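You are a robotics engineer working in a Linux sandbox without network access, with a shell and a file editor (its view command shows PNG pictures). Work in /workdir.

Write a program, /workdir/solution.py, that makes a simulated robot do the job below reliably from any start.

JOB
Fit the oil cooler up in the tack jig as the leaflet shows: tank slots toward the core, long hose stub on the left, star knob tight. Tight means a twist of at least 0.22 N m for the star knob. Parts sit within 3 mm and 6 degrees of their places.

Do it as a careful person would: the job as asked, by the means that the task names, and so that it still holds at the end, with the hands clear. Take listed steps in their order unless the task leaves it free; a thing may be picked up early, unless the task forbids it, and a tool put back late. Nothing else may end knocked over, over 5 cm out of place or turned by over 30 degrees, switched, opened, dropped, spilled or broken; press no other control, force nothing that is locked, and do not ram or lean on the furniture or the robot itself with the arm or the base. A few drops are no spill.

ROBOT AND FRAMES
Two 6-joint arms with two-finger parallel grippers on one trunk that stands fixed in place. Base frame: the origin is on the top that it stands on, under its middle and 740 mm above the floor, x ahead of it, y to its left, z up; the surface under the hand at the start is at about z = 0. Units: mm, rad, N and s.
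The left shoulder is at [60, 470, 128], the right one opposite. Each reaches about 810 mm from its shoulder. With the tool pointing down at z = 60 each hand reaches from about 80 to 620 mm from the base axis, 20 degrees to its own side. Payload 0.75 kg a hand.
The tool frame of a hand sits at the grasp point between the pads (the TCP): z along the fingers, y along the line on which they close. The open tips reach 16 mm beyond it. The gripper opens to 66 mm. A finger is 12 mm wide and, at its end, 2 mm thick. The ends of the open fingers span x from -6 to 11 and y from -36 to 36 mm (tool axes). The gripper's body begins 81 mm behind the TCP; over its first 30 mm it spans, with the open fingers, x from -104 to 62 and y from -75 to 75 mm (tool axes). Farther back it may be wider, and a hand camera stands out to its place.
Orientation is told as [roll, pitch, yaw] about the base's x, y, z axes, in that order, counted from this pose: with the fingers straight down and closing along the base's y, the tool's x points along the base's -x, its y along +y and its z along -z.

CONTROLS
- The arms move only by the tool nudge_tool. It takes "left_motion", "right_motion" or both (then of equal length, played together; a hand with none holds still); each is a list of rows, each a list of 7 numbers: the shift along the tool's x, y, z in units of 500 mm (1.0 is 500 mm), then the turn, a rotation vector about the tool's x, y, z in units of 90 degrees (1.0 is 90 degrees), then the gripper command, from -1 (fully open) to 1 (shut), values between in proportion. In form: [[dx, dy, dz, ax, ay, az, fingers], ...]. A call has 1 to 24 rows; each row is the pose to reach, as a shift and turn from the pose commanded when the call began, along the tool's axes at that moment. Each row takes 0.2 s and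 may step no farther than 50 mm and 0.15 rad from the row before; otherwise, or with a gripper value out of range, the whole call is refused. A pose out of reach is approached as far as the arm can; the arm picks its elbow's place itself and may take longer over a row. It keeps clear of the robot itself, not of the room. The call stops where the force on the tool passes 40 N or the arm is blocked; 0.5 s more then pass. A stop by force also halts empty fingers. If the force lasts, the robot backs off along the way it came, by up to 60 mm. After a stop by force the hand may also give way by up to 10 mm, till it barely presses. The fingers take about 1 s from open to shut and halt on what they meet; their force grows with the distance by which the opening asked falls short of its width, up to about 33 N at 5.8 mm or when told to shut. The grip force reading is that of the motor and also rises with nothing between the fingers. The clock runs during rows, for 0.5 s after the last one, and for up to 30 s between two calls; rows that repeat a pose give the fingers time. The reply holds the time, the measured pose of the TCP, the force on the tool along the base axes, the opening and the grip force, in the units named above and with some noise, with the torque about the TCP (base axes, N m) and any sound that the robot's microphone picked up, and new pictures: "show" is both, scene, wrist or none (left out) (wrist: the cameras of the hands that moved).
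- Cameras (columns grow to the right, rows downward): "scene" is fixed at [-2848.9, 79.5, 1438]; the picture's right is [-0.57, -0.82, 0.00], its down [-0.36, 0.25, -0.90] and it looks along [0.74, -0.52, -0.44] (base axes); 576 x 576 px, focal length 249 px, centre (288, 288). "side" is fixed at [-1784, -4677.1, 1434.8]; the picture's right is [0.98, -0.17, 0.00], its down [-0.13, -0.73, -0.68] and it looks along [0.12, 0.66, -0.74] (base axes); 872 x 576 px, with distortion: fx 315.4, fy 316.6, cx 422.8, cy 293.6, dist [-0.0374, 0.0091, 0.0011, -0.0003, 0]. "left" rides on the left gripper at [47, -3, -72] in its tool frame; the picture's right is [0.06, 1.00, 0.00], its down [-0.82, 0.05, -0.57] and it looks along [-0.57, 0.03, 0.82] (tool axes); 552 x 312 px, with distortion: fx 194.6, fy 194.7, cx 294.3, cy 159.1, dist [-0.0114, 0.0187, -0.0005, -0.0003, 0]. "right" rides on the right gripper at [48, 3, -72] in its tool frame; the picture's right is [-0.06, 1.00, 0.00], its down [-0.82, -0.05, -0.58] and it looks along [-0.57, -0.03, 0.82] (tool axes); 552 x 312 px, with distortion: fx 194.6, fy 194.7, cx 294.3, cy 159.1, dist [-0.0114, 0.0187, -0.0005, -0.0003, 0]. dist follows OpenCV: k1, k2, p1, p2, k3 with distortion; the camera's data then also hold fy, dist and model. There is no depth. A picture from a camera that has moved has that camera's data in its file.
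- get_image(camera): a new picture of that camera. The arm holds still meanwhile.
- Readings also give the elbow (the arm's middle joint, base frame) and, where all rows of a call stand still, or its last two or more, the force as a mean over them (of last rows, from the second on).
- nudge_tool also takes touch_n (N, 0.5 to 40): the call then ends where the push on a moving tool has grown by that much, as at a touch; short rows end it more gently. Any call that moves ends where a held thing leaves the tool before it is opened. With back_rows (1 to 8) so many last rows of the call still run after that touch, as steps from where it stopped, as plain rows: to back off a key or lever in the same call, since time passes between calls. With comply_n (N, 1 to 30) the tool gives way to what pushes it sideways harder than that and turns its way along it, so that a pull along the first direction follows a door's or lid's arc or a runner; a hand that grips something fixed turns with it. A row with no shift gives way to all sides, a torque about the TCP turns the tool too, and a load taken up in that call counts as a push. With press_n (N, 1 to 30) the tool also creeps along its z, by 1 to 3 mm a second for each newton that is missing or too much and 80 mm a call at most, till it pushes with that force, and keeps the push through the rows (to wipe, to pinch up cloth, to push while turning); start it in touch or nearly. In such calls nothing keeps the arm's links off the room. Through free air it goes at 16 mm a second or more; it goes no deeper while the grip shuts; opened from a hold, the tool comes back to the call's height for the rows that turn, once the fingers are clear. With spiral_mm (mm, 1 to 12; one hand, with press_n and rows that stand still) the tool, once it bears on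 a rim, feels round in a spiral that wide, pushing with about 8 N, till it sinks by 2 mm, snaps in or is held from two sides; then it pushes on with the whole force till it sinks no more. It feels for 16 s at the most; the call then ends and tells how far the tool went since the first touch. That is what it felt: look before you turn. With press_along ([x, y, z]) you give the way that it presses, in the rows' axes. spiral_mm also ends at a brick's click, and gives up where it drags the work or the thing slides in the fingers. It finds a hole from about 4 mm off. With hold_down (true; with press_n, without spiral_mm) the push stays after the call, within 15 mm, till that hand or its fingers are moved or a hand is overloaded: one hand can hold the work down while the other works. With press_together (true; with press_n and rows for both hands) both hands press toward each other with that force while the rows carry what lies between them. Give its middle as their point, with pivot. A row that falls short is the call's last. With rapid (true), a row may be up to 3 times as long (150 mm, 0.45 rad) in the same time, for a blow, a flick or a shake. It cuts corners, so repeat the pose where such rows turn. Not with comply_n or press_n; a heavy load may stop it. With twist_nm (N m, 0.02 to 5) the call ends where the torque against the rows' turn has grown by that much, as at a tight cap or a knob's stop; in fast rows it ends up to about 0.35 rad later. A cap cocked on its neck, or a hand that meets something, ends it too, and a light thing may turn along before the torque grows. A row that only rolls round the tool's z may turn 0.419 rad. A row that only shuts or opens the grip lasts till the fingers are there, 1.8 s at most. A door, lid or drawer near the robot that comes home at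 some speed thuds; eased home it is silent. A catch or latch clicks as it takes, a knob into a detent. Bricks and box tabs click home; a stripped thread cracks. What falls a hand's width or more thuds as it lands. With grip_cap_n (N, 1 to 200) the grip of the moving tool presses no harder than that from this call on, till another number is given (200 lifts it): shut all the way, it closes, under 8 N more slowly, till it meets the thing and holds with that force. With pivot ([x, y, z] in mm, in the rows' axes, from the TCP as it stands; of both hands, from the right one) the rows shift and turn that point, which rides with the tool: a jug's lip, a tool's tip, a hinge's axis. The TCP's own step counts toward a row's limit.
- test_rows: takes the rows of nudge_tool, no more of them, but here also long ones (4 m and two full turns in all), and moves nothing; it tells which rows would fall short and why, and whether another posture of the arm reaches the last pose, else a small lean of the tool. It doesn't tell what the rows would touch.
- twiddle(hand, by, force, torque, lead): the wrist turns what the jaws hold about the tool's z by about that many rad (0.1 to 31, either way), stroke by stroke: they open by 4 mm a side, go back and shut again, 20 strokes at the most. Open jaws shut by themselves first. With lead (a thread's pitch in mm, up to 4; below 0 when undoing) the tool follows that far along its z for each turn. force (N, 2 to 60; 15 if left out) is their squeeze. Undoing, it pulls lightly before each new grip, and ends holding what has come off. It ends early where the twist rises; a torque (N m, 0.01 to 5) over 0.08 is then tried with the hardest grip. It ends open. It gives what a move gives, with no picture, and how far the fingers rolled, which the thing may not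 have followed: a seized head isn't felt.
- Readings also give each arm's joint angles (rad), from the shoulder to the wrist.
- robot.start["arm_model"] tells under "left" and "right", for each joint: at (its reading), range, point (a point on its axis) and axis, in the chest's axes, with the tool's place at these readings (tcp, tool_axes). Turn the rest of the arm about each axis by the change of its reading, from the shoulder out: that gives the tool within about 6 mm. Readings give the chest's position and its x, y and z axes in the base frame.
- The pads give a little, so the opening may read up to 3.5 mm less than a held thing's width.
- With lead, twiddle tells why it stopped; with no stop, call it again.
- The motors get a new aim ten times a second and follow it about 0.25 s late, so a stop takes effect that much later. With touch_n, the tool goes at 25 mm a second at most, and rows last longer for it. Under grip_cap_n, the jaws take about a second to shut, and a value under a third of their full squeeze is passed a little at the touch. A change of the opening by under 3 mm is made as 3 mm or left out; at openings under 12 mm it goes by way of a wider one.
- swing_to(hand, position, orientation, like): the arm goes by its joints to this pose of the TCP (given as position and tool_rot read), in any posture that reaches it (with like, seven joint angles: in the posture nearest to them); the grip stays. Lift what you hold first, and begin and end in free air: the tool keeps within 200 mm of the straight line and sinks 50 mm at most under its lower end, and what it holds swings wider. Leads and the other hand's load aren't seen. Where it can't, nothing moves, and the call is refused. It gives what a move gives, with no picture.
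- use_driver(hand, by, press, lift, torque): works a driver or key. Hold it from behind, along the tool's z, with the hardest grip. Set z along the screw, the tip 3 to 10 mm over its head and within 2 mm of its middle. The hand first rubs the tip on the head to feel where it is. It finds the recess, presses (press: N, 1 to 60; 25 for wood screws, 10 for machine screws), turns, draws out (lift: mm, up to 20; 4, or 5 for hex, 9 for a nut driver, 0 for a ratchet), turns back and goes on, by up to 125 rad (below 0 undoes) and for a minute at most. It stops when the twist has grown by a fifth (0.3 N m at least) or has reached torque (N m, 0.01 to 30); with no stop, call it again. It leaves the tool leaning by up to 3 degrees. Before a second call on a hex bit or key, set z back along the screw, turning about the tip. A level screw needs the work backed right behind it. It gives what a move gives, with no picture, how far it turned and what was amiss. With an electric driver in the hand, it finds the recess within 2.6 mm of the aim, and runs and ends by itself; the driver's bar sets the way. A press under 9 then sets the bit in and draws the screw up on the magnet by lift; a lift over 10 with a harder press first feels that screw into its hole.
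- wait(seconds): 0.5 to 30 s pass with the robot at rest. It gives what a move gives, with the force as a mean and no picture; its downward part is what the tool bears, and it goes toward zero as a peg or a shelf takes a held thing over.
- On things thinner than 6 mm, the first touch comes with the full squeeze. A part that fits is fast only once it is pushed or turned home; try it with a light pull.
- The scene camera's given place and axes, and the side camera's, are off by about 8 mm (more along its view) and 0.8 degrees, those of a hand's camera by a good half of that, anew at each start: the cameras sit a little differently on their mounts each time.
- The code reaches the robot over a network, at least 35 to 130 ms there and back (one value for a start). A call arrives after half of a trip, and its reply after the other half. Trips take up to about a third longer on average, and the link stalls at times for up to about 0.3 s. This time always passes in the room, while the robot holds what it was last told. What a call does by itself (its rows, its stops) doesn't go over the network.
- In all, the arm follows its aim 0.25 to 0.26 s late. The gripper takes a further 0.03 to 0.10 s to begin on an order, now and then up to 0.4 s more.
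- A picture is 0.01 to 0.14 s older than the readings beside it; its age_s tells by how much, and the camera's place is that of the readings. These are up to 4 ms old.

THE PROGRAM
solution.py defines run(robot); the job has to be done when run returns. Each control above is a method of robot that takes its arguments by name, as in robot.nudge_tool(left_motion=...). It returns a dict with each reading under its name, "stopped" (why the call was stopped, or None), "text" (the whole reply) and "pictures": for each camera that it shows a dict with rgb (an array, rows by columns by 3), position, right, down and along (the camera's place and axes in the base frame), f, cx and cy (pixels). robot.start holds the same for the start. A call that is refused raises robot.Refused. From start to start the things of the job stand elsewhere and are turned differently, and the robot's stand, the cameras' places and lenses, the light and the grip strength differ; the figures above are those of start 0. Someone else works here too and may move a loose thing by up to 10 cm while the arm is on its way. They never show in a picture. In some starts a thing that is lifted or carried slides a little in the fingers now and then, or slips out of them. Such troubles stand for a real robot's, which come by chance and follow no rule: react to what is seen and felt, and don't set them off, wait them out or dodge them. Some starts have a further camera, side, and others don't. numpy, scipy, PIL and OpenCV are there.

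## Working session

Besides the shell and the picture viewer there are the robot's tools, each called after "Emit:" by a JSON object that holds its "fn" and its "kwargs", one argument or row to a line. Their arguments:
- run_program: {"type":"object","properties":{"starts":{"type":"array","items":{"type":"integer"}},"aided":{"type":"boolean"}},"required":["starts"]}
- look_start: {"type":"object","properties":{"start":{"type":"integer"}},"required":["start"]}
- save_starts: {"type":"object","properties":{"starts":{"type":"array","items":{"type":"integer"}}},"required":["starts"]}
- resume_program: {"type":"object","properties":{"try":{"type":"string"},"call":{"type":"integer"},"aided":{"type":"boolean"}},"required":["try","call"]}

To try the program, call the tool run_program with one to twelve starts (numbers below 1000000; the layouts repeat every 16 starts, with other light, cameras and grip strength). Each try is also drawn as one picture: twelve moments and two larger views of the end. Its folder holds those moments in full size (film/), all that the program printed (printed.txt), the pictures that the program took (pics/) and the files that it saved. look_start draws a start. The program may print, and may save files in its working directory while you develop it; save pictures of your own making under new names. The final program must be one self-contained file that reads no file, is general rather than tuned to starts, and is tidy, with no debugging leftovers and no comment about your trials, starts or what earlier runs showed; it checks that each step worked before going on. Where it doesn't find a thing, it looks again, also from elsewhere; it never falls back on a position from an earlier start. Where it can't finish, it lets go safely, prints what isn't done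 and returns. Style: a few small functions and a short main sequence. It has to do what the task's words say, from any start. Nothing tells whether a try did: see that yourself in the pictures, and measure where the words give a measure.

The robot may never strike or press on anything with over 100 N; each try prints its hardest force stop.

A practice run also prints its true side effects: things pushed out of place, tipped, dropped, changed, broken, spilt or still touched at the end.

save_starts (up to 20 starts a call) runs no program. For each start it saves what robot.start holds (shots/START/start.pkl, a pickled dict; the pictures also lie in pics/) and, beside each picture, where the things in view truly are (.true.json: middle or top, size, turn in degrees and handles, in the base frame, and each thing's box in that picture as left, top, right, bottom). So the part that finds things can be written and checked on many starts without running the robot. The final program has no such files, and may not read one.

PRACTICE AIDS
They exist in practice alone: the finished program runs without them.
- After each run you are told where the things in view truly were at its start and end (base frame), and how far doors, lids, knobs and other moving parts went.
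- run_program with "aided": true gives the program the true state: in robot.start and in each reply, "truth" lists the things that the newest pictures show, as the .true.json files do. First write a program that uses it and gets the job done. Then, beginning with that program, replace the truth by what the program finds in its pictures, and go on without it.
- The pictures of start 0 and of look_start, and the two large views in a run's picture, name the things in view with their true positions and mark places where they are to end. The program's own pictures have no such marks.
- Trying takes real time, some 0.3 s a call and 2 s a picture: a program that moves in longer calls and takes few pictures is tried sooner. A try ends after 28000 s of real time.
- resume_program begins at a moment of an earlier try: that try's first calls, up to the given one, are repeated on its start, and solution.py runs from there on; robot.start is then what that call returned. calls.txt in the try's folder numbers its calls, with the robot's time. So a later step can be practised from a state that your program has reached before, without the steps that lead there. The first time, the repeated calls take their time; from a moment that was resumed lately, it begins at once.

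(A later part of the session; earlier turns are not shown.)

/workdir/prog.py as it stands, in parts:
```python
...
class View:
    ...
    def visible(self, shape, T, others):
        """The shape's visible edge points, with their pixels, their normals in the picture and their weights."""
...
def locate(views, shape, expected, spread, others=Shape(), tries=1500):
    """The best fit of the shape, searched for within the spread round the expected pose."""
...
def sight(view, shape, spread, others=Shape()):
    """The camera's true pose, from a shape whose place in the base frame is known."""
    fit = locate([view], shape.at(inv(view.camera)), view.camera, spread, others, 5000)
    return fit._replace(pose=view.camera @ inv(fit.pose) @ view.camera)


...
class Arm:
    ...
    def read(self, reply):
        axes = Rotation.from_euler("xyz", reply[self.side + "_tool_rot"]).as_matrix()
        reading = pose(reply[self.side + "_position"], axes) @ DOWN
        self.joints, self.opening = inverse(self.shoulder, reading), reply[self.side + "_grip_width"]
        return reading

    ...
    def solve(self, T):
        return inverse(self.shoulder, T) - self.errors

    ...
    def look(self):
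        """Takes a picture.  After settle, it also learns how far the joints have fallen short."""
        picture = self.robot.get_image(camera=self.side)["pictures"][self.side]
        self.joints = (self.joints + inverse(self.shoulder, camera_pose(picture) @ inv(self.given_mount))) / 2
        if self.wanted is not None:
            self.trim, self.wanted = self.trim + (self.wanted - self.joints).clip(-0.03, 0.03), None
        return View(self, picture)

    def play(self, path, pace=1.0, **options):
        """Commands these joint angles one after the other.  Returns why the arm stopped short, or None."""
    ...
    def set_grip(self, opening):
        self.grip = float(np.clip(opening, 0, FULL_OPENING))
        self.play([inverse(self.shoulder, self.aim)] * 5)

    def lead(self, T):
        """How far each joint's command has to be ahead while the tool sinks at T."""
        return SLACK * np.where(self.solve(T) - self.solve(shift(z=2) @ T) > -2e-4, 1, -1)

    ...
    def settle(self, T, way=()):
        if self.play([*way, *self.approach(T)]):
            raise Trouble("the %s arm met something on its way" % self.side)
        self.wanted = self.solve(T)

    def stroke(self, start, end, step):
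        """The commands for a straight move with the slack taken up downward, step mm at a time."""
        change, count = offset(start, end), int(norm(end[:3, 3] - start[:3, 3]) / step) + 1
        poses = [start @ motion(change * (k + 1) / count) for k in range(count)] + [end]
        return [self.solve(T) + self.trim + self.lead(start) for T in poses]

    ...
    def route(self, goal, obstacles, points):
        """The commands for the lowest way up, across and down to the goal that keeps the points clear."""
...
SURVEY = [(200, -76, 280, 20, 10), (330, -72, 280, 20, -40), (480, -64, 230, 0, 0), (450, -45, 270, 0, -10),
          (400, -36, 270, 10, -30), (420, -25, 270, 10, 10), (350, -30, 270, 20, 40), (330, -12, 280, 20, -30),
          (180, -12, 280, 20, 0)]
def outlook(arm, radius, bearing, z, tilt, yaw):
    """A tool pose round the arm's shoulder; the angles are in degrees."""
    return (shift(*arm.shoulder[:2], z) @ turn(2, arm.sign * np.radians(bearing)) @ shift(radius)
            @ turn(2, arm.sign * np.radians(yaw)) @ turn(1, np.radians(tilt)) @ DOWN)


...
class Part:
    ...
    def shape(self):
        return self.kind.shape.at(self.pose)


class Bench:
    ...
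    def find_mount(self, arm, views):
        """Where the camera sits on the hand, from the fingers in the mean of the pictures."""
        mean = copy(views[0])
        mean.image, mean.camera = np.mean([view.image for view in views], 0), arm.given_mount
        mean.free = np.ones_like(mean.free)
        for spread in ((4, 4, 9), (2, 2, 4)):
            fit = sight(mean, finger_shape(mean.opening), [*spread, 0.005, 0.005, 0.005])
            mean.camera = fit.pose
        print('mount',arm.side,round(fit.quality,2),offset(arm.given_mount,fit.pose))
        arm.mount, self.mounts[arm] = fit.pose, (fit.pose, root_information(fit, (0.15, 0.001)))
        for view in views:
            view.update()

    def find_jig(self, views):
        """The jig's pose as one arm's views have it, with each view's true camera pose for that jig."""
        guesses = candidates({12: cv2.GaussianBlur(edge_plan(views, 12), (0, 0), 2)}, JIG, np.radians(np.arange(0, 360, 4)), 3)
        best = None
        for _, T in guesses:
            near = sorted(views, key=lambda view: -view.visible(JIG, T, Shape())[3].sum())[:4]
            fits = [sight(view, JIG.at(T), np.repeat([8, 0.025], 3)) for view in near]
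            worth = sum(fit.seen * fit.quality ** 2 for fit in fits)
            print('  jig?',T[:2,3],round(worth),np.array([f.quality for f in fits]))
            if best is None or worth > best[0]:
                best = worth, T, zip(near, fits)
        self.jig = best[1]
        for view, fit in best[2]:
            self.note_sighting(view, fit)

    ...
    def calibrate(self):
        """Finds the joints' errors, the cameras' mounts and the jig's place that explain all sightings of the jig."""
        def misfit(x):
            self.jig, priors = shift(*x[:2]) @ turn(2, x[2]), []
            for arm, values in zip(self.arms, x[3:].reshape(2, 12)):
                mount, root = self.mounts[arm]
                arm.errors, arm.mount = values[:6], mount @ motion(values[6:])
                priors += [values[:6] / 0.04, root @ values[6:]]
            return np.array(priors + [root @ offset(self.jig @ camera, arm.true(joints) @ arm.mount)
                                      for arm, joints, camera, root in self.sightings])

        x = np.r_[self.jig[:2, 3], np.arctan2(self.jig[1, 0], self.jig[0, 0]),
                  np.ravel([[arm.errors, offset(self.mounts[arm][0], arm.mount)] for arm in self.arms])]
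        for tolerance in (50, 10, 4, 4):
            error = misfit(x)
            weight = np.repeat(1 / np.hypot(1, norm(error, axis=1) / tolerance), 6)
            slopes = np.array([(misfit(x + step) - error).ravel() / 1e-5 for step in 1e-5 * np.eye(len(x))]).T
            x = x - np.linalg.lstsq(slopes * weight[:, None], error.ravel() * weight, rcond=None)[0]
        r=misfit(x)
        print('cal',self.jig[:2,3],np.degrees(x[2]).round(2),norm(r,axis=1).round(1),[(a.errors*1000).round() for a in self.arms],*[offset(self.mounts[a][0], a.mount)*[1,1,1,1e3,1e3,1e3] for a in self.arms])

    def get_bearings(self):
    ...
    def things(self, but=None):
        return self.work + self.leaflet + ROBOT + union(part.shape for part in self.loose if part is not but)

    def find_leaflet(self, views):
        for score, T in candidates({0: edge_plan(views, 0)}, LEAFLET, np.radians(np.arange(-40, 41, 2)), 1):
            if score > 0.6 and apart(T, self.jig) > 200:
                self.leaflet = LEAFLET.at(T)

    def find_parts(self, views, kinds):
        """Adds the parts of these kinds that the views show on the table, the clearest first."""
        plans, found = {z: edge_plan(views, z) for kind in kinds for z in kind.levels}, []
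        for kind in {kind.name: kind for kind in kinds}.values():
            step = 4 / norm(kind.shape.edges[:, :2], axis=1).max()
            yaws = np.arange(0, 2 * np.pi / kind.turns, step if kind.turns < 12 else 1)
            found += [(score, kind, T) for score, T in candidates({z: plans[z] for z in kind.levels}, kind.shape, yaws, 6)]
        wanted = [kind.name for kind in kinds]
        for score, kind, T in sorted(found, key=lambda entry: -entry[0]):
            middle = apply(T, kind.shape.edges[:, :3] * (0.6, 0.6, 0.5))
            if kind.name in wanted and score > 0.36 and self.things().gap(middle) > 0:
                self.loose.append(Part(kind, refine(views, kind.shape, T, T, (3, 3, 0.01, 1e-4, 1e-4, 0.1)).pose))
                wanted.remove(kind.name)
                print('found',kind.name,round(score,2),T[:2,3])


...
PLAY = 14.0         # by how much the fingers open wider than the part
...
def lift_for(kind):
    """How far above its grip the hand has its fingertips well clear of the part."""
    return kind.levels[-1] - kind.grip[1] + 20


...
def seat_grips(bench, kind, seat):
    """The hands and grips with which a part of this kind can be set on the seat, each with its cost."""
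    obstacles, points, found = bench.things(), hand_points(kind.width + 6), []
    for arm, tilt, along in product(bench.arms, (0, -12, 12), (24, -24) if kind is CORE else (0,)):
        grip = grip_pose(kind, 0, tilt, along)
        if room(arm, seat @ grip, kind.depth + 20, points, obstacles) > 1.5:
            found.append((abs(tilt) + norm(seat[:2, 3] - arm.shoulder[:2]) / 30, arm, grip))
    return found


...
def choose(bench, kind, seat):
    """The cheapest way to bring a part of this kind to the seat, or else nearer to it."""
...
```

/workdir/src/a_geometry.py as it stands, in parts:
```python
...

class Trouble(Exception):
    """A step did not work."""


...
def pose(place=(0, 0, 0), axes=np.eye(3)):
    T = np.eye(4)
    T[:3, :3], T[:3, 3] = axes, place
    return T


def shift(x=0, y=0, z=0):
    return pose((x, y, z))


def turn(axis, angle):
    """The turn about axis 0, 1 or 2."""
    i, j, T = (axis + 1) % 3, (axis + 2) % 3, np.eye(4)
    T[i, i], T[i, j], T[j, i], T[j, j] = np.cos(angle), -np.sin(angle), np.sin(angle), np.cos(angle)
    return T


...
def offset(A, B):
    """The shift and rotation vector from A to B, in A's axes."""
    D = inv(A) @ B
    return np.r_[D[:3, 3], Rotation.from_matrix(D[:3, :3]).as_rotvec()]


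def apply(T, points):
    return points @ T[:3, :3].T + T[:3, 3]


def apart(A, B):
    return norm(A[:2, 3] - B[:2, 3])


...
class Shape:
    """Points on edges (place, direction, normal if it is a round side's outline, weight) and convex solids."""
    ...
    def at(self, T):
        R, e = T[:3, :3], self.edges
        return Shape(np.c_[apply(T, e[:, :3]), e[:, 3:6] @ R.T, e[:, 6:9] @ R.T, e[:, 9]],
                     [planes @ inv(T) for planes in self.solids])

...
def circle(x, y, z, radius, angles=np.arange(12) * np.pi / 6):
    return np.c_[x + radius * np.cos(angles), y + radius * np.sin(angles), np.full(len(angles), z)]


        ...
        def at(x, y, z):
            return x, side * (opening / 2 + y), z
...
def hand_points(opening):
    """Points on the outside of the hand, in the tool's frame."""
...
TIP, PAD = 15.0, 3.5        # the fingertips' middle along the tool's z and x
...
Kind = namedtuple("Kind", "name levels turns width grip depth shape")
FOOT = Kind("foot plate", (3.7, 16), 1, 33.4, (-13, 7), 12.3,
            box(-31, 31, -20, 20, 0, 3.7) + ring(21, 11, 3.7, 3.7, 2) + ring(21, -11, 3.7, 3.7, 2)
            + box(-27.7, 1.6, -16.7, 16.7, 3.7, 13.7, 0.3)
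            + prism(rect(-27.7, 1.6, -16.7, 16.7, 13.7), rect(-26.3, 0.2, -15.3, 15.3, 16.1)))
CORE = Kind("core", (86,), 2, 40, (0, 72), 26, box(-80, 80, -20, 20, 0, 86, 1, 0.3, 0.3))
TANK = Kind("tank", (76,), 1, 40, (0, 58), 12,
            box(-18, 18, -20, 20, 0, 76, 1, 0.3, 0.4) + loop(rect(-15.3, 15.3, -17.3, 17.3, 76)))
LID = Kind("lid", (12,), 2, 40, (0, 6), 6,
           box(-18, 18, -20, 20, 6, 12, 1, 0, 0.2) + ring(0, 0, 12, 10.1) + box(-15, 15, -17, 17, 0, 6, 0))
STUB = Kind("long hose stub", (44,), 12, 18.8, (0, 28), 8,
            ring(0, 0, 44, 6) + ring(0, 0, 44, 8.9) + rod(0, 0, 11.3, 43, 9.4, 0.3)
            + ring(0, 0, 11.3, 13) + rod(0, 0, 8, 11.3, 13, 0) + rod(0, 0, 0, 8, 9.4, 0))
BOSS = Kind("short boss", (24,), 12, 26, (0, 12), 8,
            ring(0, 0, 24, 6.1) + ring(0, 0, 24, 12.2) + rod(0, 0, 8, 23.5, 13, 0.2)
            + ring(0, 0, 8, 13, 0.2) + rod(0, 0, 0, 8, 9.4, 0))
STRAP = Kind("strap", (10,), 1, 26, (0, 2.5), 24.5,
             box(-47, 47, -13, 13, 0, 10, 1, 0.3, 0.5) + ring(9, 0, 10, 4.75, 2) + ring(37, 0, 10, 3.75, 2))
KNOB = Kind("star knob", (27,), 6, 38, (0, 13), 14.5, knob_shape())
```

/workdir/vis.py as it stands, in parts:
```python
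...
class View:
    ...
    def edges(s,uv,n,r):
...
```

View /workdir/start0/pics/000_right.png

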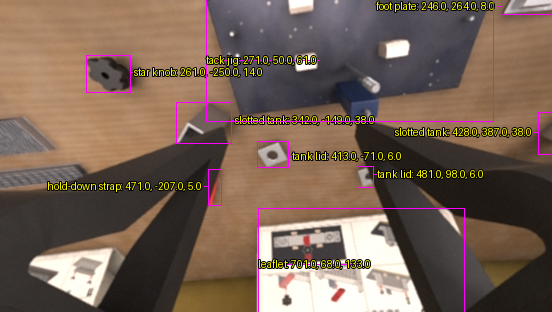

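```bash
cd /workdir && python3 - <<'E'
import re
p='src/d_bench.py';s=open(p).read()
s=s.replace("        print('mount',arm.side,round(fit.quality,2),offset(arm.given_mount,fit.pose))\n","        note('mount',arm.side,fit.quality,offset(arm.given_mount,fit.pose)) #D\n")
s=s.replace("            print('  jig?',T[:2,3],round(worth),np.array([f.quality for f in fits]))\n","            note('  jig?',T[:2,3],round(worth),np.array([f.quality for f in fits])) #D\n")
s=s.replace("        r=misfit(x)\n        print('cal',self.jig[:2,3],np.degrees(x[2]).round(2),norm(r,axis=1).round(1),[(a.errors*1000).round() for a in self.arms],*[offset(self.mounts[a][0], a.mount)*[1,1,1,1e3,1e3,1e3] for a in self.arms])\n",
"        r=misfit(x)\n        note('cal',self.jig[:2,3],np.degrees(x[2]).round(2),norm(r,axis=1).round(1),[(a.errors*1000).round() for a in self.arms],*[offset(self.mounts[a][0], a.mount)*[1,1,1,1e3,1e3,1e3] for a in self.arms]) #D\n".replace("        r=misfit(x)\n","        r=misfit(x) #D\n        misfit(x)\n"))
s=s.replace("                print('found',kind.name,round(score,2),T[:2,3])\n","                note('found',kind.name,score,T[:2,3]) #D\n")
open(p,'w').write(s)
p='src/a_geometry.py';s=open(p).read()
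s=s.replace('''class Trouble(Exception):''','''NOTES=[] #D
def note(*a): #D
    NOTES.append(' '.join('%.2f'%x if isinstance(x,(float,np.floating)) else str(x) for x in a)) #D
def dg(x): return np.r_[x[:3],np.degrees(x[3:])].round(1) #D
def shown(view,*items): NOTES.append((view,items)) #D
class Trouble(Exception):''')
s=s.replace('KNOB = Kind("star knob", (27,), 6, 38, (0, 13)','KNOB = Kind("star knob", (27,), 6, 38, (PAD, 13)')
open(p,'w').write(s)
p='src/e_plan.py';s=open(p).read()
s=s.replace("product(bench.arms, (0, -12, 12), (24","product(bench.arms, (0,) if kind is KNOB else (0, -12, 12), (24")
open(p,'w').write(s)
E
cat > build.py <<'E'
import glob,sys
src=''.join(open(f).read() for f in sorted(glob.glob('/workdir/src/*.py')))
open('/workdir/prog.py','w').write(src)
if len(sys.argv)>1:
    if sys.argv[1]=='final': open('/workdir/solution.py','w').write(''.join(l for l in src.splitlines(True) if not l.rstrip().endswith('#D')))
    else: open('/workdir/solution.py','w').write(src+'\n\n'+open('/workdir/devtail.py').read()+open(sys.argv[1]).read())
E
cat > devtail.py <<'E'
import pickle,time,traceback,os
np.set_printoptions(suppress=True,linewidth=200,precision=2)
LOG=[]
class Spy:
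    def __init__(s,r): s.r=r;s.start=r.start;s.Refused=r.Refused;LOG.append(('start',{},s.slim(r.start)))
    def slim(s,o): return {k:({c:p for c,p in v.items() if c in('left','right')} if k=='pictures' and v else v) for k,v in o.items()}
    def __getattr__(s,n):
        f=getattr(s.r,n)
        def g(**k):
            o=f(**k);LOG.append((n,k,s.slim(o)))
            extra=[l for l in o['text'].split('\n') if l and not l.startswith(('t:','left_','right_','chest','left joints','right joints','head pan','truth'))]
            if (extra and n!='get_image') or o['stopped']: note('   [%d %s]'%(len(LOG)-1,n),o['stopped'],extra)
            return o
        return g
def shown(view,*items):
    im=cv2.resize(view.image.clip(0,255).astype(np.uint8)[...,::-1],None,fx=2,fy=2,interpolation=cv2.INTER_CUBIC)
    for k,it in enumerate(items):
        _,uv,_,_=view.visible(it[0],it[1],it[2] if len(it)>2 else Shape())
        for u in (uv+.5)*2-.5: cv2.circle(im,(int(u[0]*16),int(u[1]*16)),10,[(0,255,0),(255,0,255),(255,255,0),(0,255,255)][k%4],-1,cv2.LINE_8,4)
    cv2.imwrite('v%03d.jpg'%(len(LOG)-1),im)
_note=note
def note(*a): _note('#%d'%(len(LOG)-1),*a)
def true_pose(T):
    t=LOG[-1][2].get('truth') or []
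    t=t['things'] if isinstance(t,dict) else t
    if not t: return ''
    t=min(t,key=lambda t:norm(np.array(t['centre'][:2])-T[:2,3]));return (t['name'],t['centre'],t['yaw'])
def dev(f):
    def run(robot):
        try: f(Spy(robot))
        except Exception: traceback.print_exc(file=__import__('sys').stdout)
        finally:
            pickle.dump(LOG,open('log.pkl','wb'));open('notes.txt','w').write('\n'.join(NOTES)+'\n')
            print('t',LOG[-1][2].get('t'),'calls',len(LOG),'cpu %.0f'%time.process_time())
    return run
E
cat > src/f_actions.py <<'E'


# ---------------------------------------------------------------- taking and setting down

ON_TABLE = 4, 4, 2, 0.008, 0.008, 0.08      # how far off a part may seem that lies where it was seen before
IN_HAND = 2.5, 0.5, 2.5, 0.01, 0.05, 0.015
IN_SEAT = 1, 1, 1, 0.01, 0.01, 0.02
CAMERA = 2, 2, 2, 0.006, 0.006, 0.006
HOVER = 5.0


def level(T):
    """The pose that stands flat on the table under T."""
    return shift(*T[:2, 3]) @ turn(2, np.arctan2(T[1, 0], T[0, 0]))


def park(bench, arm):
    home = outlook(arm, *SURVEY[-1])
    if apart(arm.tool, home) > 40:
        arm.play(arm.route(home, bench.things(), hand_points(arm.grip)) + [arm.solve(home) + arm.trim])


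def take(bench, plan):
    """Grips the part.  Returns its pose in the tool's frame."""
    arm, part, kind = plan.arm, plan.part, plan.part.kind
    park(bench, bench.arms[arm is bench.arms[0]])
    grip, rise, others = plan.spin @ plan.grip, shift(z=lift_for(kind)), bench.things(part)
    arm.grip = kind.width + PLAY
    way = arm.route(rise @ part.pose @ grip, bench.things(), hand_points(arm.grip))
    for _ in range(4):
        arm.settle(rise @ part.pose @ grip, way)
        view, way = arm.look(), ()
        fit = locate([view], kind.shape, level(part.pose), ON_TABLE, others)
        if kind.turns > 6:
            fit = fit._replace(pose=pose(fit.pose[:3, 3], part.pose[:3, :3]))
        note('pick',kind.name,arm.side,'q',fit.quality,fit.seen,'moved',dg(offset(part.pose,fit.pose)),'at',fit.pose[:3,3],'err',dg(offset(rise@fit.pose@grip,arm.tool)),'trim',(arm.trim*1000).round(),true_pose(fit.pose)) #D
        shown(view,(kind.shape,fit.pose,others)) #D
        part.pose = fit.pose
        if norm(offset(rise @ part.pose @ grip, arm.tool)[:3]) < 2.5:
            break
    arm.play(arm.stroke(rise @ part.pose @ grip, part.pose @ grip, 8) + [arm.solve(part.pose @ grip) + arm.trim + arm.lead(part.pose @ grip)])
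    view = arm.look() #D
    fit = locate([view], kind.shape, level(part.pose), ON_TABLE, others) #D
    note('down q',fit.quality,'moved',dg(offset(part.pose,fit.pose)),'err',dg(offset(fit.pose@grip,arm.tool))) #D
    shown(view,(kind.shape,fit.pose,others)) #D
    arm.set_grip(0)
    note('width',arm.opening,kind.width) #D
    part.pose = part.pose @ plan.spin
    return inv(plan.grip)


def observe(bench, arm, kind, held):
    """Looks at the held part and the jig.  Returns the part's pose in the hand and the hand's true pose."""
    view = arm.look()
    own = locate([view], kind.shape, arm.tool @ held, IN_HAND)
    if kind.turns > 6:
        own = own._replace(pose=own.pose @ turn(2, -offset(arm.tool @ held, own.pose)[5]))
    scene = sight(view, bench.work, CAMERA, kind.shape.at(own.pose))
    tool = scene.pose @ inv(arm.mount)
    note('  held q',own.quality,own.seen,dg(offset(arm.tool@held,own.pose)),'scene q',scene.quality,scene.seen,dg(offset(arm.tool,tool)),'w',arm.opening) #D
    shown(view,(kind.shape,own.pose),(bench.work,view.camera@inv(scene.pose),kind.shape.at(own.pose))) #D
    return inv(arm.tool) @ own.pose, tool


def insert(bench, arm, kind, held, seat):
    above = shift(z=kind.depth + HOVER) @ seat
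    first = shift(z=10) @ above @ shift(12 * (kind is TANK))
    points = np.vstack([hand_points(kind.width), apply(held, kind.shape.edges[:, :3])])
    way = arm.route(first @ inv(held), bench.things(), points)
    bias, target = np.eye(4), first
    for attempt in range(6):
        arm.settle(bias @ target @ inv(held), way)
        held, tool = observe(bench, arm, kind, held)
        error, bias, way = offset(target, tool @ held), arm.tool @ inv(tool), ()
        note('align',kind.name,dg(error),'trim',(arm.trim*1000).round()) #D
        if target is above and norm(error[:2]) < 0.5 and norm(error[3:]) < 0.02:
            break
        target = above
    arm.play(arm.stroke(bias @ above @ inv(held), bias @ shift(z=-3) @ seat @ inv(held), 2.5))
    held, tool = observe(bench, arm, kind, held)
    note('seated',dg(offset(seat,tool@held)),true_pose(seat)) #D
    return tool @ held


def let_go(bench, arm, kind, T):
    arm.set_grip(kind.width + 9)
    arm.play([arm.solve(shift(z=z) @ arm.tool) + arm.trim for z in (0, 10, 20, *[lift_for(kind) + 5] * 3)])
    view = arm.look()
    scene = sight(view, bench.work, CAMERA, kind.shape.at(T))
    view.camera = scene.pose
    fit = locate([view], kind.shape, T, IN_SEAT, bench.work)
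    note('after q',fit.quality,scene.quality,dg(offset(T,fit.pose)),true_pose(T)) #D
    shown(view,(kind.shape,fit.pose,bench.work),(bench.work,np.eye(4),kind.shape.at(fit.pose))) #D
    return fit.pose
E
cat > x_a.py <<'E'
def S(x,y,z,a): return shift(x,y,z)@turn(2,np.radians(a))
STEPS=[(FOOT,S(0,112,12,90)),(FOOT,S(0,-112,12,-90)),(CORE,S(0,0,12,90)),(TANK,S(0,99,16,90)),(TANK,S(0,-99,16,-90)),(LID,S(0,99,86,90)),(LID,S(0,-99,86,-90)),(STUB,S(0,99,90,90)),(BOSS,S(0,-99,90,-90)),(STRAP,S(33,0,98,0)),(KNOB,S(42,0,108,90))]
@dev
def run(robot):
    b=Bench(robot);V=b.get_bearings();b.find_leaflet(V);b.find_parts(V,[k for k,_ in STEPS])
    for kind,seat in STEPS[:3]:
        seat=b.jig@seat;plan=choose(b,kind,seat)
        if plan.goal is not seat: note('relay needed');break
        held=take(b,plan);b.loose.remove(plan.part)
        T=insert(b,plan.arm,kind,held,seat)
        T=let_go(b,plan.arm,kind,T);note('final',dg(offset(seat,T)))
        b.fitted.append(Part(kind,T))
E
python3 build.py x_a.py && python3 t5.py 0 1 2 3 4 5 6 7 8 9 10 11 12 13 14 15
```

```text
0 foot:l foot n/a core:l tank:l-12 tank:r(388,-150):r lid:l lid:r stub:l boss:r stra:r-12 knob:r(153,-70):l 8s
1 foot:l foot:r core:l tank:l tank:r lid:l lid:l stub:l boss:r stra:r-12 knob:r(153,-70):l 9s
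2 foot:l foot:l core:l tank:l tank:r lid:l lid:l stub:l boss:l stra:r-12 knob:r(153,-70):l 9s
3 foot:l foot:r core:l tank:l tank:r lid:l lid n/a stub:l boss:r stra:r-12 knob:r(153,-70):l 6s
4 foot:l foot n/a core:l tank:l tank:r lid:l lid:r stub n/a boss:r stra:r-12 knob:r(153,-70):l 5s
5 foot:l foot:r core:l tank:l tank:r lid:l lid:r+28(458,-70):r stub:l boss n/a stra FAIL(4) knob:r(153,-70):l 7s
6 foot:l foot n/a core:l tank:l tank:r lid:l lid:l-12 stub n/a boss n/a stra:r-12 knob:r(153,-70):l 3s
7 foot:l foot:r core:l tank:l tank:r lid:l+12 lid n/a stub:l boss n/a stra:l knob:r(153,-70):l 7s
8 foot:l foot:r core:l tank:l tank:r(153,-70):r lid:l lid:r+12 stub:l boss:r stra:r(118,-70):l knob:r(153,-70):l 10s
9 foot:l foot:r+15(103,-100):l core:l tank:l tank:r lid:l lid n/a stub:l boss:r stra:r(338,-20):l knob:r(338,-20):l 7s
10 foot:l foot:r(103,-100):l core:l tank:l-12 tank:r lid:l lid:r stub n/a boss:r stra:r(338,20):l knob:r(338,-20):l 6s
11 foot:l foot:r core:l tank:l tank:r lid:l lid:l stub:l boss:r stra FAIL(4) knob:r(153,-70):l 6s
12 foot:l foot:r core:l tank:l tank:r lid:l lid:r stub n/a boss n/a stra:r-12 knob:r(153,-30):l 4s
13 foot:r(153,10):l foot n/a core:l tank:l-12 tank:r lid:l lid:l(388,10):r stub n/a boss:r stra:r-12 knob:r(153,-70):l 9s
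14 foot:r(153,90):l foot n/a core:l tank:l tank:r(388,-110):r lid:l lid:r stub n/a boss:r stra:r+15(118,90):l knob:r(153,-70):l 11s
15 foot:l foot:r core:l tank:l tank:r lid:r(153,90):l lid:r+12 stub:l boss:r stra:r-12 knob:r(153,-70):l 8s
```

Emit:
{"fn": "run_program", "kwargs": {
  "starts": [1],
  "aided": true
}}

```text
start 1: the program ran to its end; ended at 206 s after 104 calls; force stops 0; side effects: none; picture: runs/011_start1/film.png
truly, at the start (base frame, mm): small core middle [475.0, 343.0, 43.0], turned -154.0 degrees; hold-down strap middle [397.0, -81.0, 5.0], turned -172.0 degrees; foot plate middle [148.0, 229.0, 8.0], turned -147.0 degrees; slotted tank middle [359.0, 449.0, 38.0], turned -149.0 degrees; tank lid middle [340.0, 292.0, 6.0], turned 108.0 degrees; foot plate middle [470.0, -144.0, 8.0], turned 105.0 degrees; slotted tank middle [349.0, -204.0, 38.0], turned -29.0 degrees; tank lid middle [389.0, 97.0, 6.0], turned 36.0 degrees; long hose stub middle [243.0, 299.0, 22.0], turned 146.0 degrees; short threaded boss middle [482.0, -246.0, 12.0], turned -165.0 degrees; star knob middle [317.0, -288.0, 14.0], turned -134.0 degrees; tack jig middle [271.0, 50.0, 61.0], turned -90.0 degrees; leaflet middle [700.0, 76.0, 133.0], turned -99.0 degrees
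truly, at the end (base frame, mm): small core middle [248.0, 51.0, 57.0], turned 90.0 degrees; hold-down strap middle [397.0, -81.0, 5.0], turned -172.0 degrees; foot plate middle [248.0, 162.0, 20.0], turned 90.0 degrees; slotted tank middle [359.0, 449.0, 38.0], turned -149.0 degrees; tank lid middle [340.0, 292.0, 6.0], turned 108.0 degrees; foot plate middle [248.0, -61.0, 20.0], turned -90.0 degrees; slotted tank middle [349.0, -204.0, 38.0], turned -29.0 degrees; tank lid middle [389.0, 97.0, 6.0], turned 36.0 degrees; long hose stub middle [243.0, 299.0, 22.0], turned 146.0 degrees; short threaded boss middle [482.0, -246.0, 12.0], turned -165.0 degrees; star knob middle [317.0, -288.0, 14.0], turned -134.0 degrees; tack jig middle [271.0, 50.0, 61.0], turned -90.0 degrees; wide fin middle [247.0, -495.0, 5.0], turned -90.0 degrees; wide fin middle [332.0, -495.0, 5.0], turned -90.0 degrees; narrow fin middle [407.0, -495.0, 5.0], turned -90.0 degrees; long bar middle [460.0, -495.0, 5.0], turned -90.0 degrees
t None calls 105 cpu 82
```

```bash
cd /workdir && cat runs/011_start1/notes.txt; ls runs/011_start1
```

```text
#20 mount left 0.85 [-1.65 -1.83  3.14  0.01  0.01 -0.  ]
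#20   jig? [244.  60.] 553 [0.51 0.54 0.5  0.59]
#20   jig? [290.  60.] 149 [0.22 0.27 0.29 0.3 ]
#20   jig? [646. 132.] 127 [0.25 0.4  0.31 0.31]
#38 mount right 0.88 [-0.29  0.65  0.48  0.01 -0.    0.01]
#38   jig? [254.  48.] 468 [0.56 0.5  0.63 0.51]
#38   jig? [300.  46.] 180 [0.34 0.36 0.3  0.34]
#38   jig? [644.  36.] 132 [0.28 0.35 0.33 0.41]
#38 cal [249.81  49.23] -0.03 [1.4 0.5 0.7 0.4 1.2 1.3 1.2 1.2 0.7 2.  0.9 0.7] [array([  6.,  -5.,   4., -23., -13., -46.]), array([-10.,  -6.,  11.,  21.,  -5.,   7.])] [-0.14 -0.26  0.05 -3.92  1.43 -0.34] [-0.41 -0.07 -0.02 -0.76  4.33  0.23]
#38 cal [250.57  49.11] -0.14 [1.4 0.2 0.7 0.4 1.  0.6 1.4 1.4 1.4 1.2 1.  0.2 1.1 1.1 0.9 0.7 0.7 0.5 0.5 0.2 0.7] [array([  5.,  -7.,   6., -19., -18., -47.]), array([-12.,  -3.,   7.,  22.,  -3.,   6.])] [-0.04  0.    0.03  0.01  0.7  -0.07] [-0.36  0.01 -0.06 -0.02  3.61  0.08]
#38 found lid 0.79 [392.  96.]
#38 found lid 0.78 [344. 292.]
#38 found tank 0.76 [ 350. -204.]
#38 found core 0.76 [478. 342.]
#38 found short boss 0.76 [ 484. -248.]
#38 found strap 0.74 [400. -82.]
#38 found tank 0.68 [362. 448.]
#38 found long hose stub 0.66 [246. 298.]
#38 found foot plate 0.65 [150. 230.]
#38 found foot plate 0.51 [ 472. -146.]
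#38 found star knob 0.51 [ 318. -290.]
#40 pick foot plate left q 0.69 207.20 moved [-0.9 -2.   0.4 -0.2  0.   0.4] at [150.07 230.9    0.39] err [-0.5 -6.6 -5.   1.5 -0.2  0.4] trim [-3. -4.  0. -9.  0.  3.] ('foot plate', [148.0, 229.0, 8.0], -147.0)
#42 pick foot plate left q 0.67 207.20 moved [ 0.   0.1 -0.   0.1 -0.   0. ] at [150.08 230.84   0.39] err [ 1.   0.9 -0.6 -0.1  0.1  0.3] trim [-0.  0. -2. -6. -1. -1.] ('foot plate', [148.0, 229.0, 8.0], -147.0)
#44 down q 0.65 moved [-0.1  0.1  0.3 -0.   0.1 -0.1] err [-2.1 -0.6  1.   0.1 -0.1 -0.1]
#45 width 32.10 33.40
#48   held q 0.66 150.90 [ 2.2 -0.2  1.6  0.  -0.3 -0.3] scene q 0.62 445.70 [-1.2  0.4  0.6  0.2  0.1  0. ] w 32.10
#48 align foot plate [ 0.8 -0.7 -0.7  0.1 -0.6 -0.1] trim [ 1. -5. -1. -9.  1.  4.]
#50   held q 0.64 151.20 [ 0.  -0.   0.  -0.   0.1  0.1] scene q 0.64 450.42 [-1.3  0.5  0.5  0.2  0.1  0. ] w 32.10
#50 align foot plate [ 0.1 -0.5 -0.2  0.1 -0.  -0. ] trim [ 0. -7.  1. -9. -1.  2.]
#52   held q 0.63 151.20 [0. 0. 0. 0. 0. 0.] scene q 0.63 459.13 [-1.5  0.5  0.5  0.2  0.1  0. ] w 32.10
#52 align foot plate [ 0.3  0.2 -0.6 -0.1 -0.1 -0.1] trim [  1.  -7.  -2. -12.   1.   3.]
#54   held q 0.61 150.90 [ 0.1  0.   0.2 -0.  -0.4  0. ] scene q 0.59 381.34 [-1.8  0.3  0.7  0.2  0.1  0. ] w 32.10
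#54 seated [-0.1 -0.5  0.7 -0.1 -0.3  0. ] ('foot plate', [249.0, 161.0, 20.0], 90.0)
#57 after q 0.71 0.58 [ 0.2  1.   0.1 -0.   0.1 -0.3] ('foot plate', [248.0, 162.0, 20.0], 90.0)
#57 final [ 0.1  0.5  0.7 -0.1 -0.3 -0.3]
#61 pick foot plate right q 0.72 207.20 moved [-0.1  1.9  0.5  0.1 -0.   0.5] at [ 470.86 -145.98    0.48] err [ 2.7  3.6 -8.9 -1.2  1.   0.8] trim [  0.   0.  -7. -10.   6.  -2.] ('foot plate', [470.0, -144.0, 8.0], 105.0)
#63 pick foot plate right q 0.75 207.20 moved [ 0.2  0.2  0.1 -0.  -0.1  0. ] at [ 470.62 -145.83    0.59] err [-1.3  0.7 -1.1  0.   0.1 -0.2] trim [  4.   2.  -6. -13.   5.   6.] ('foot plate', [470.0, -144.0, 8.0], 105.0)
#65 down q 0.72 moved [ 0.1 -0.1 -0.  -0.1  0.1  0. ] err [ 1.2 -0.5  0.1  0.2 -0.   0. ]
#66 width 32.10 33.40
#69   held q 0.76 150.20 [-1.4  0.1  0.4  0.   0.4 -0.1] scene q 0.53 532.23 [-0.2 -0.4 -0.1  0.   0.   0. ] w 32.10
#69 align foot plate [-1.6  1.  -1.7  1.  -0.1 -0.3] trim [ -3.  -2.  -7.   5.   9. -11.]
#71   held q 0.72 150.20 [-0.  0. -0.  0. -0. -0.] scene q 0.55 541.73 [-0.2 -0.7  0.   0.  -0.   0. ] w 32.10
#71 align foot plate [-0.4  0.6  1.6  0.  -0.2  0.2] trim [-4. -4.  3.  8. -3. -8.]
#73   held q 0.75 150.20 [-0.   0.  -0.   0.1  0.   0. ] scene q 0.57 554.02 [-0.3 -0.6 -0.2  0.   0.   0.1] w 32.10
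#73 align foot plate [ 0.5  0.4  0.  -0.  -0.  -0.2] trim [-2. -5.  2.  6. -4. -8.]
#75   held q 0.74 150.20 [ 0.  -0.  -0.   0.  -0.1 -0. ] scene q 0.57 536.96 [-0.1 -0.6 -0.1  0.1  0.   0.1] w 32.10
#75 align foot plate [0.1 0.5 1.  0.1 0.  0.2] trim [-0. -2.  3.  5. -5. -1.]
#77   held q 0.68 150.20 [ 0.   0.   0.1 -0.1 -0.   0.1] scene q 0.52 485.79 [ 0.  -0.6  0.   0.1 -0.   0.1] w 32.10
#77 seated [-0.6 -0.1  0.7 -0.   0.2 -0.5] ('foot plate', [248.0, -61.0, 20.0], -90.0)
#80 after q 0.77 0.55 [-0.3  0.1 -0.   0.   0.   0.1] ('foot plate', [248.0, -61.0, 20.0], -90.0)
#80 final [-0.9 -0.   0.7 -0.   0.2 -0.4]
#83 pick core left q 0.74 127.60 moved [-0.1  1.3  2.2 -0.  -0.2  0.1] at [477.28 343.23   2.15] err [ 1.  -3.2  1.7  0.9  0.8  0.3] trim [-2. -6. -2.  7.  1. -6.] ('small core', [475.0, 343.0, 43.0], -154.0)
#85 pick core left q 0.71 125.60 moved [-0.2 -0.1  0.   0.  -0.1  0.1] at [477.12 343.04   2.15] err [-1.   0.3  1.2 -0.2 -0.  -0.1] trim [-2. -9. -1.  3.  3. -1.] ('small core', [475.0, 343.0, 43.0], -154.0)
#87 down q 0.57 moved [ 0.3  0.  -0.2 -0.1  0.  -0.1] err [-0.1  0.6 -1.6 -0.1 -0.1  0.2]
#88 width 39.60 40
#91   held q 0.67 100.60 [-5.5 -0.  -4.2  0.1  4.3  0.2] scene q 0.46 267.50 [-1.2 -1.2 -1.2  0.1  0.3 -0.2] w 39.60
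#91 align core [ -3.9   0.4 -11.2   0.1   3.    0.1] trim [ -0. -24.  -7.  -6.   6.  -3.]
#93   held q 0.69 100.60 [-0.1  0.   0.   0.   0.   0. ] scene q 0.52 268.35 [-1.1  0.   0.3  0.1 -0.1  0.1] w 39.60
#93 align core [ 1.8 -2.2  2.3 -0.2  0.2  0.2] trim [ -1. -17.  -4. -11.  -3.   3.]
#95   held q 0.69 100.60 [-0.2 -0.  -0.2  0.   0.2 -0. ] scene q 0.53 272.58 [-1.3  0.4  0.8  0.2 -0.  -0. ] w 39.60
#95 align core [-2.1  0.2  1.2 -0.2  0.5 -0.1] trim [  2. -13.  -4. -13.  -0.   4.]
#97   held q 0.66 101.60 [-0.1  0.  -0.1  0.  -0.1 -0. ] scene q 0.54 291.73 [-1.4  0.3  1.   0.1 -0.1  0. ] w 39.60
#97 align core [-0.7  0.3 -0.4  0.2  0.2 -0. ] trim [  1. -12.  -6.  -9.   2.   3.]
#99   held q 0.70 100.60 [0.  0.  0.  0.  0.1 0. ] scene q 0.54 273.65 [-1.1 -0.2  0.2  0.2 -0.1  0.1] w 39.60
#99 align core [-0.2  0.2  0.1  0.1 -0.3 -0.1] trim [  1. -20.   5. -10.  -5.   3.]
#101   held q 0.74 100.60 [ 2.   0.   0.7 -0.  -1.3  0. ] scene q 0.50 306.94 [-1.4 -0.2  0.1  0.1 -0.   0.1] w 39.60
#101 seated [ 1.7 -0.2  2.2 -0.2 -1.2  0.2] ('small core', [248.0, 51.0, 57.0], 90.0)
#104 after q 0.81 0.55 [ 0.2 -0.2  0.1  0.  -0.  -0.1] ('small core', [248.0, 51.0, 57.0], 90.0)
#104 final [ 1.9 -0.4  2.3 -0.1 -1.3  0.1]
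calls.txt
film
film.png
log.pkl
notes.txt
pics
printed.txt
solution.py
v040.jpg
v042.jpg
v044.jpg
v048.jpg
v050.jpg
v052.jpg
v054.jpg
v057.jpg
v061.jpg
v063.jpg
v065.jpg
v069.jpg
v071.jpg
v073.jpg
v075.jpg
v077.jpg
v080.jpg
v083.jpg
v085.jpg
v087.jpg
v091.jpg
v093.jpg
v095.jpg
v097.jpg
v099.jpg
v101.jpg
v104.jpg
```

```bash
cd /workdir && cat mont.py; cat > mv.py <<'E'
import sys,cv2,glob,numpy as np
# mv.py run n1 n2 ... : montage of the annotated views, cropped to the middle
run=glob.glob('/workdir/runs/%s*'%sys.argv[1])[0];full='f' in sys.argv
ims=[]
for n in sys.argv[2:]:
    if n=='f':continue
    im=cv2.imread('%s/v%03d.jpg'%(run,int(n)));im=im if full else im[0:540,260:900].copy()
    cv2.putText(im,n,(5,20),0,0.7,(0,255,255),2);ims.append(im)
c=1 if len(ims)==1 else 2 if len(ims)<5 else 3
while len(ims)%c:ims.append(ims[0]*0)
M=np.vstack([np.hstack(ims[i:i+c]) for i in range(0,len(ims),c)])
if M.shape[1]>1500:M=cv2.resize(M,None,fx=1500/M.shape[1],fy=1500/M.shape[1],interpolation=cv2.INTER_AREA)
cv2.imwrite('/workdir/tmp/m.png',M)
E
python3 mv.py 011 52 87 99 104
```

```text
import cv2,numpy as np,sys
def mont(ims,out,cols=2,sc=1.5,flip=True,labels=None):
    o=[]
    for i,im in enumerate(ims):
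        if flip: im=im[::-1,::-1]
        im=cv2.resize(np.ascontiguousarray(im),None,fx=sc,fy=sc,interpolation=cv2.INTER_CUBIC)
        if labels: cv2.putText(im,str(labels[i]),(5,18),0,.55,(0,255,255),1,cv2.LINE_AA)
        o.append(im)
    while len(o)%cols:o.append(o[0]*0)
    cv2.imwrite(out,np.vstack([np.hstack(o[i:i+cols]) for i in range(0,len(o),cols)]))
if __name__=='__main__':
    out,cols,sc=sys.argv[1],int(sys.argv[2]),float(sys.argv[3])
    mont([cv2.imread(f) for f in sys.argv[4:]],out,cols,sc,labels=[f.split('/')[-1] for f in sys.argv[4:]])
```

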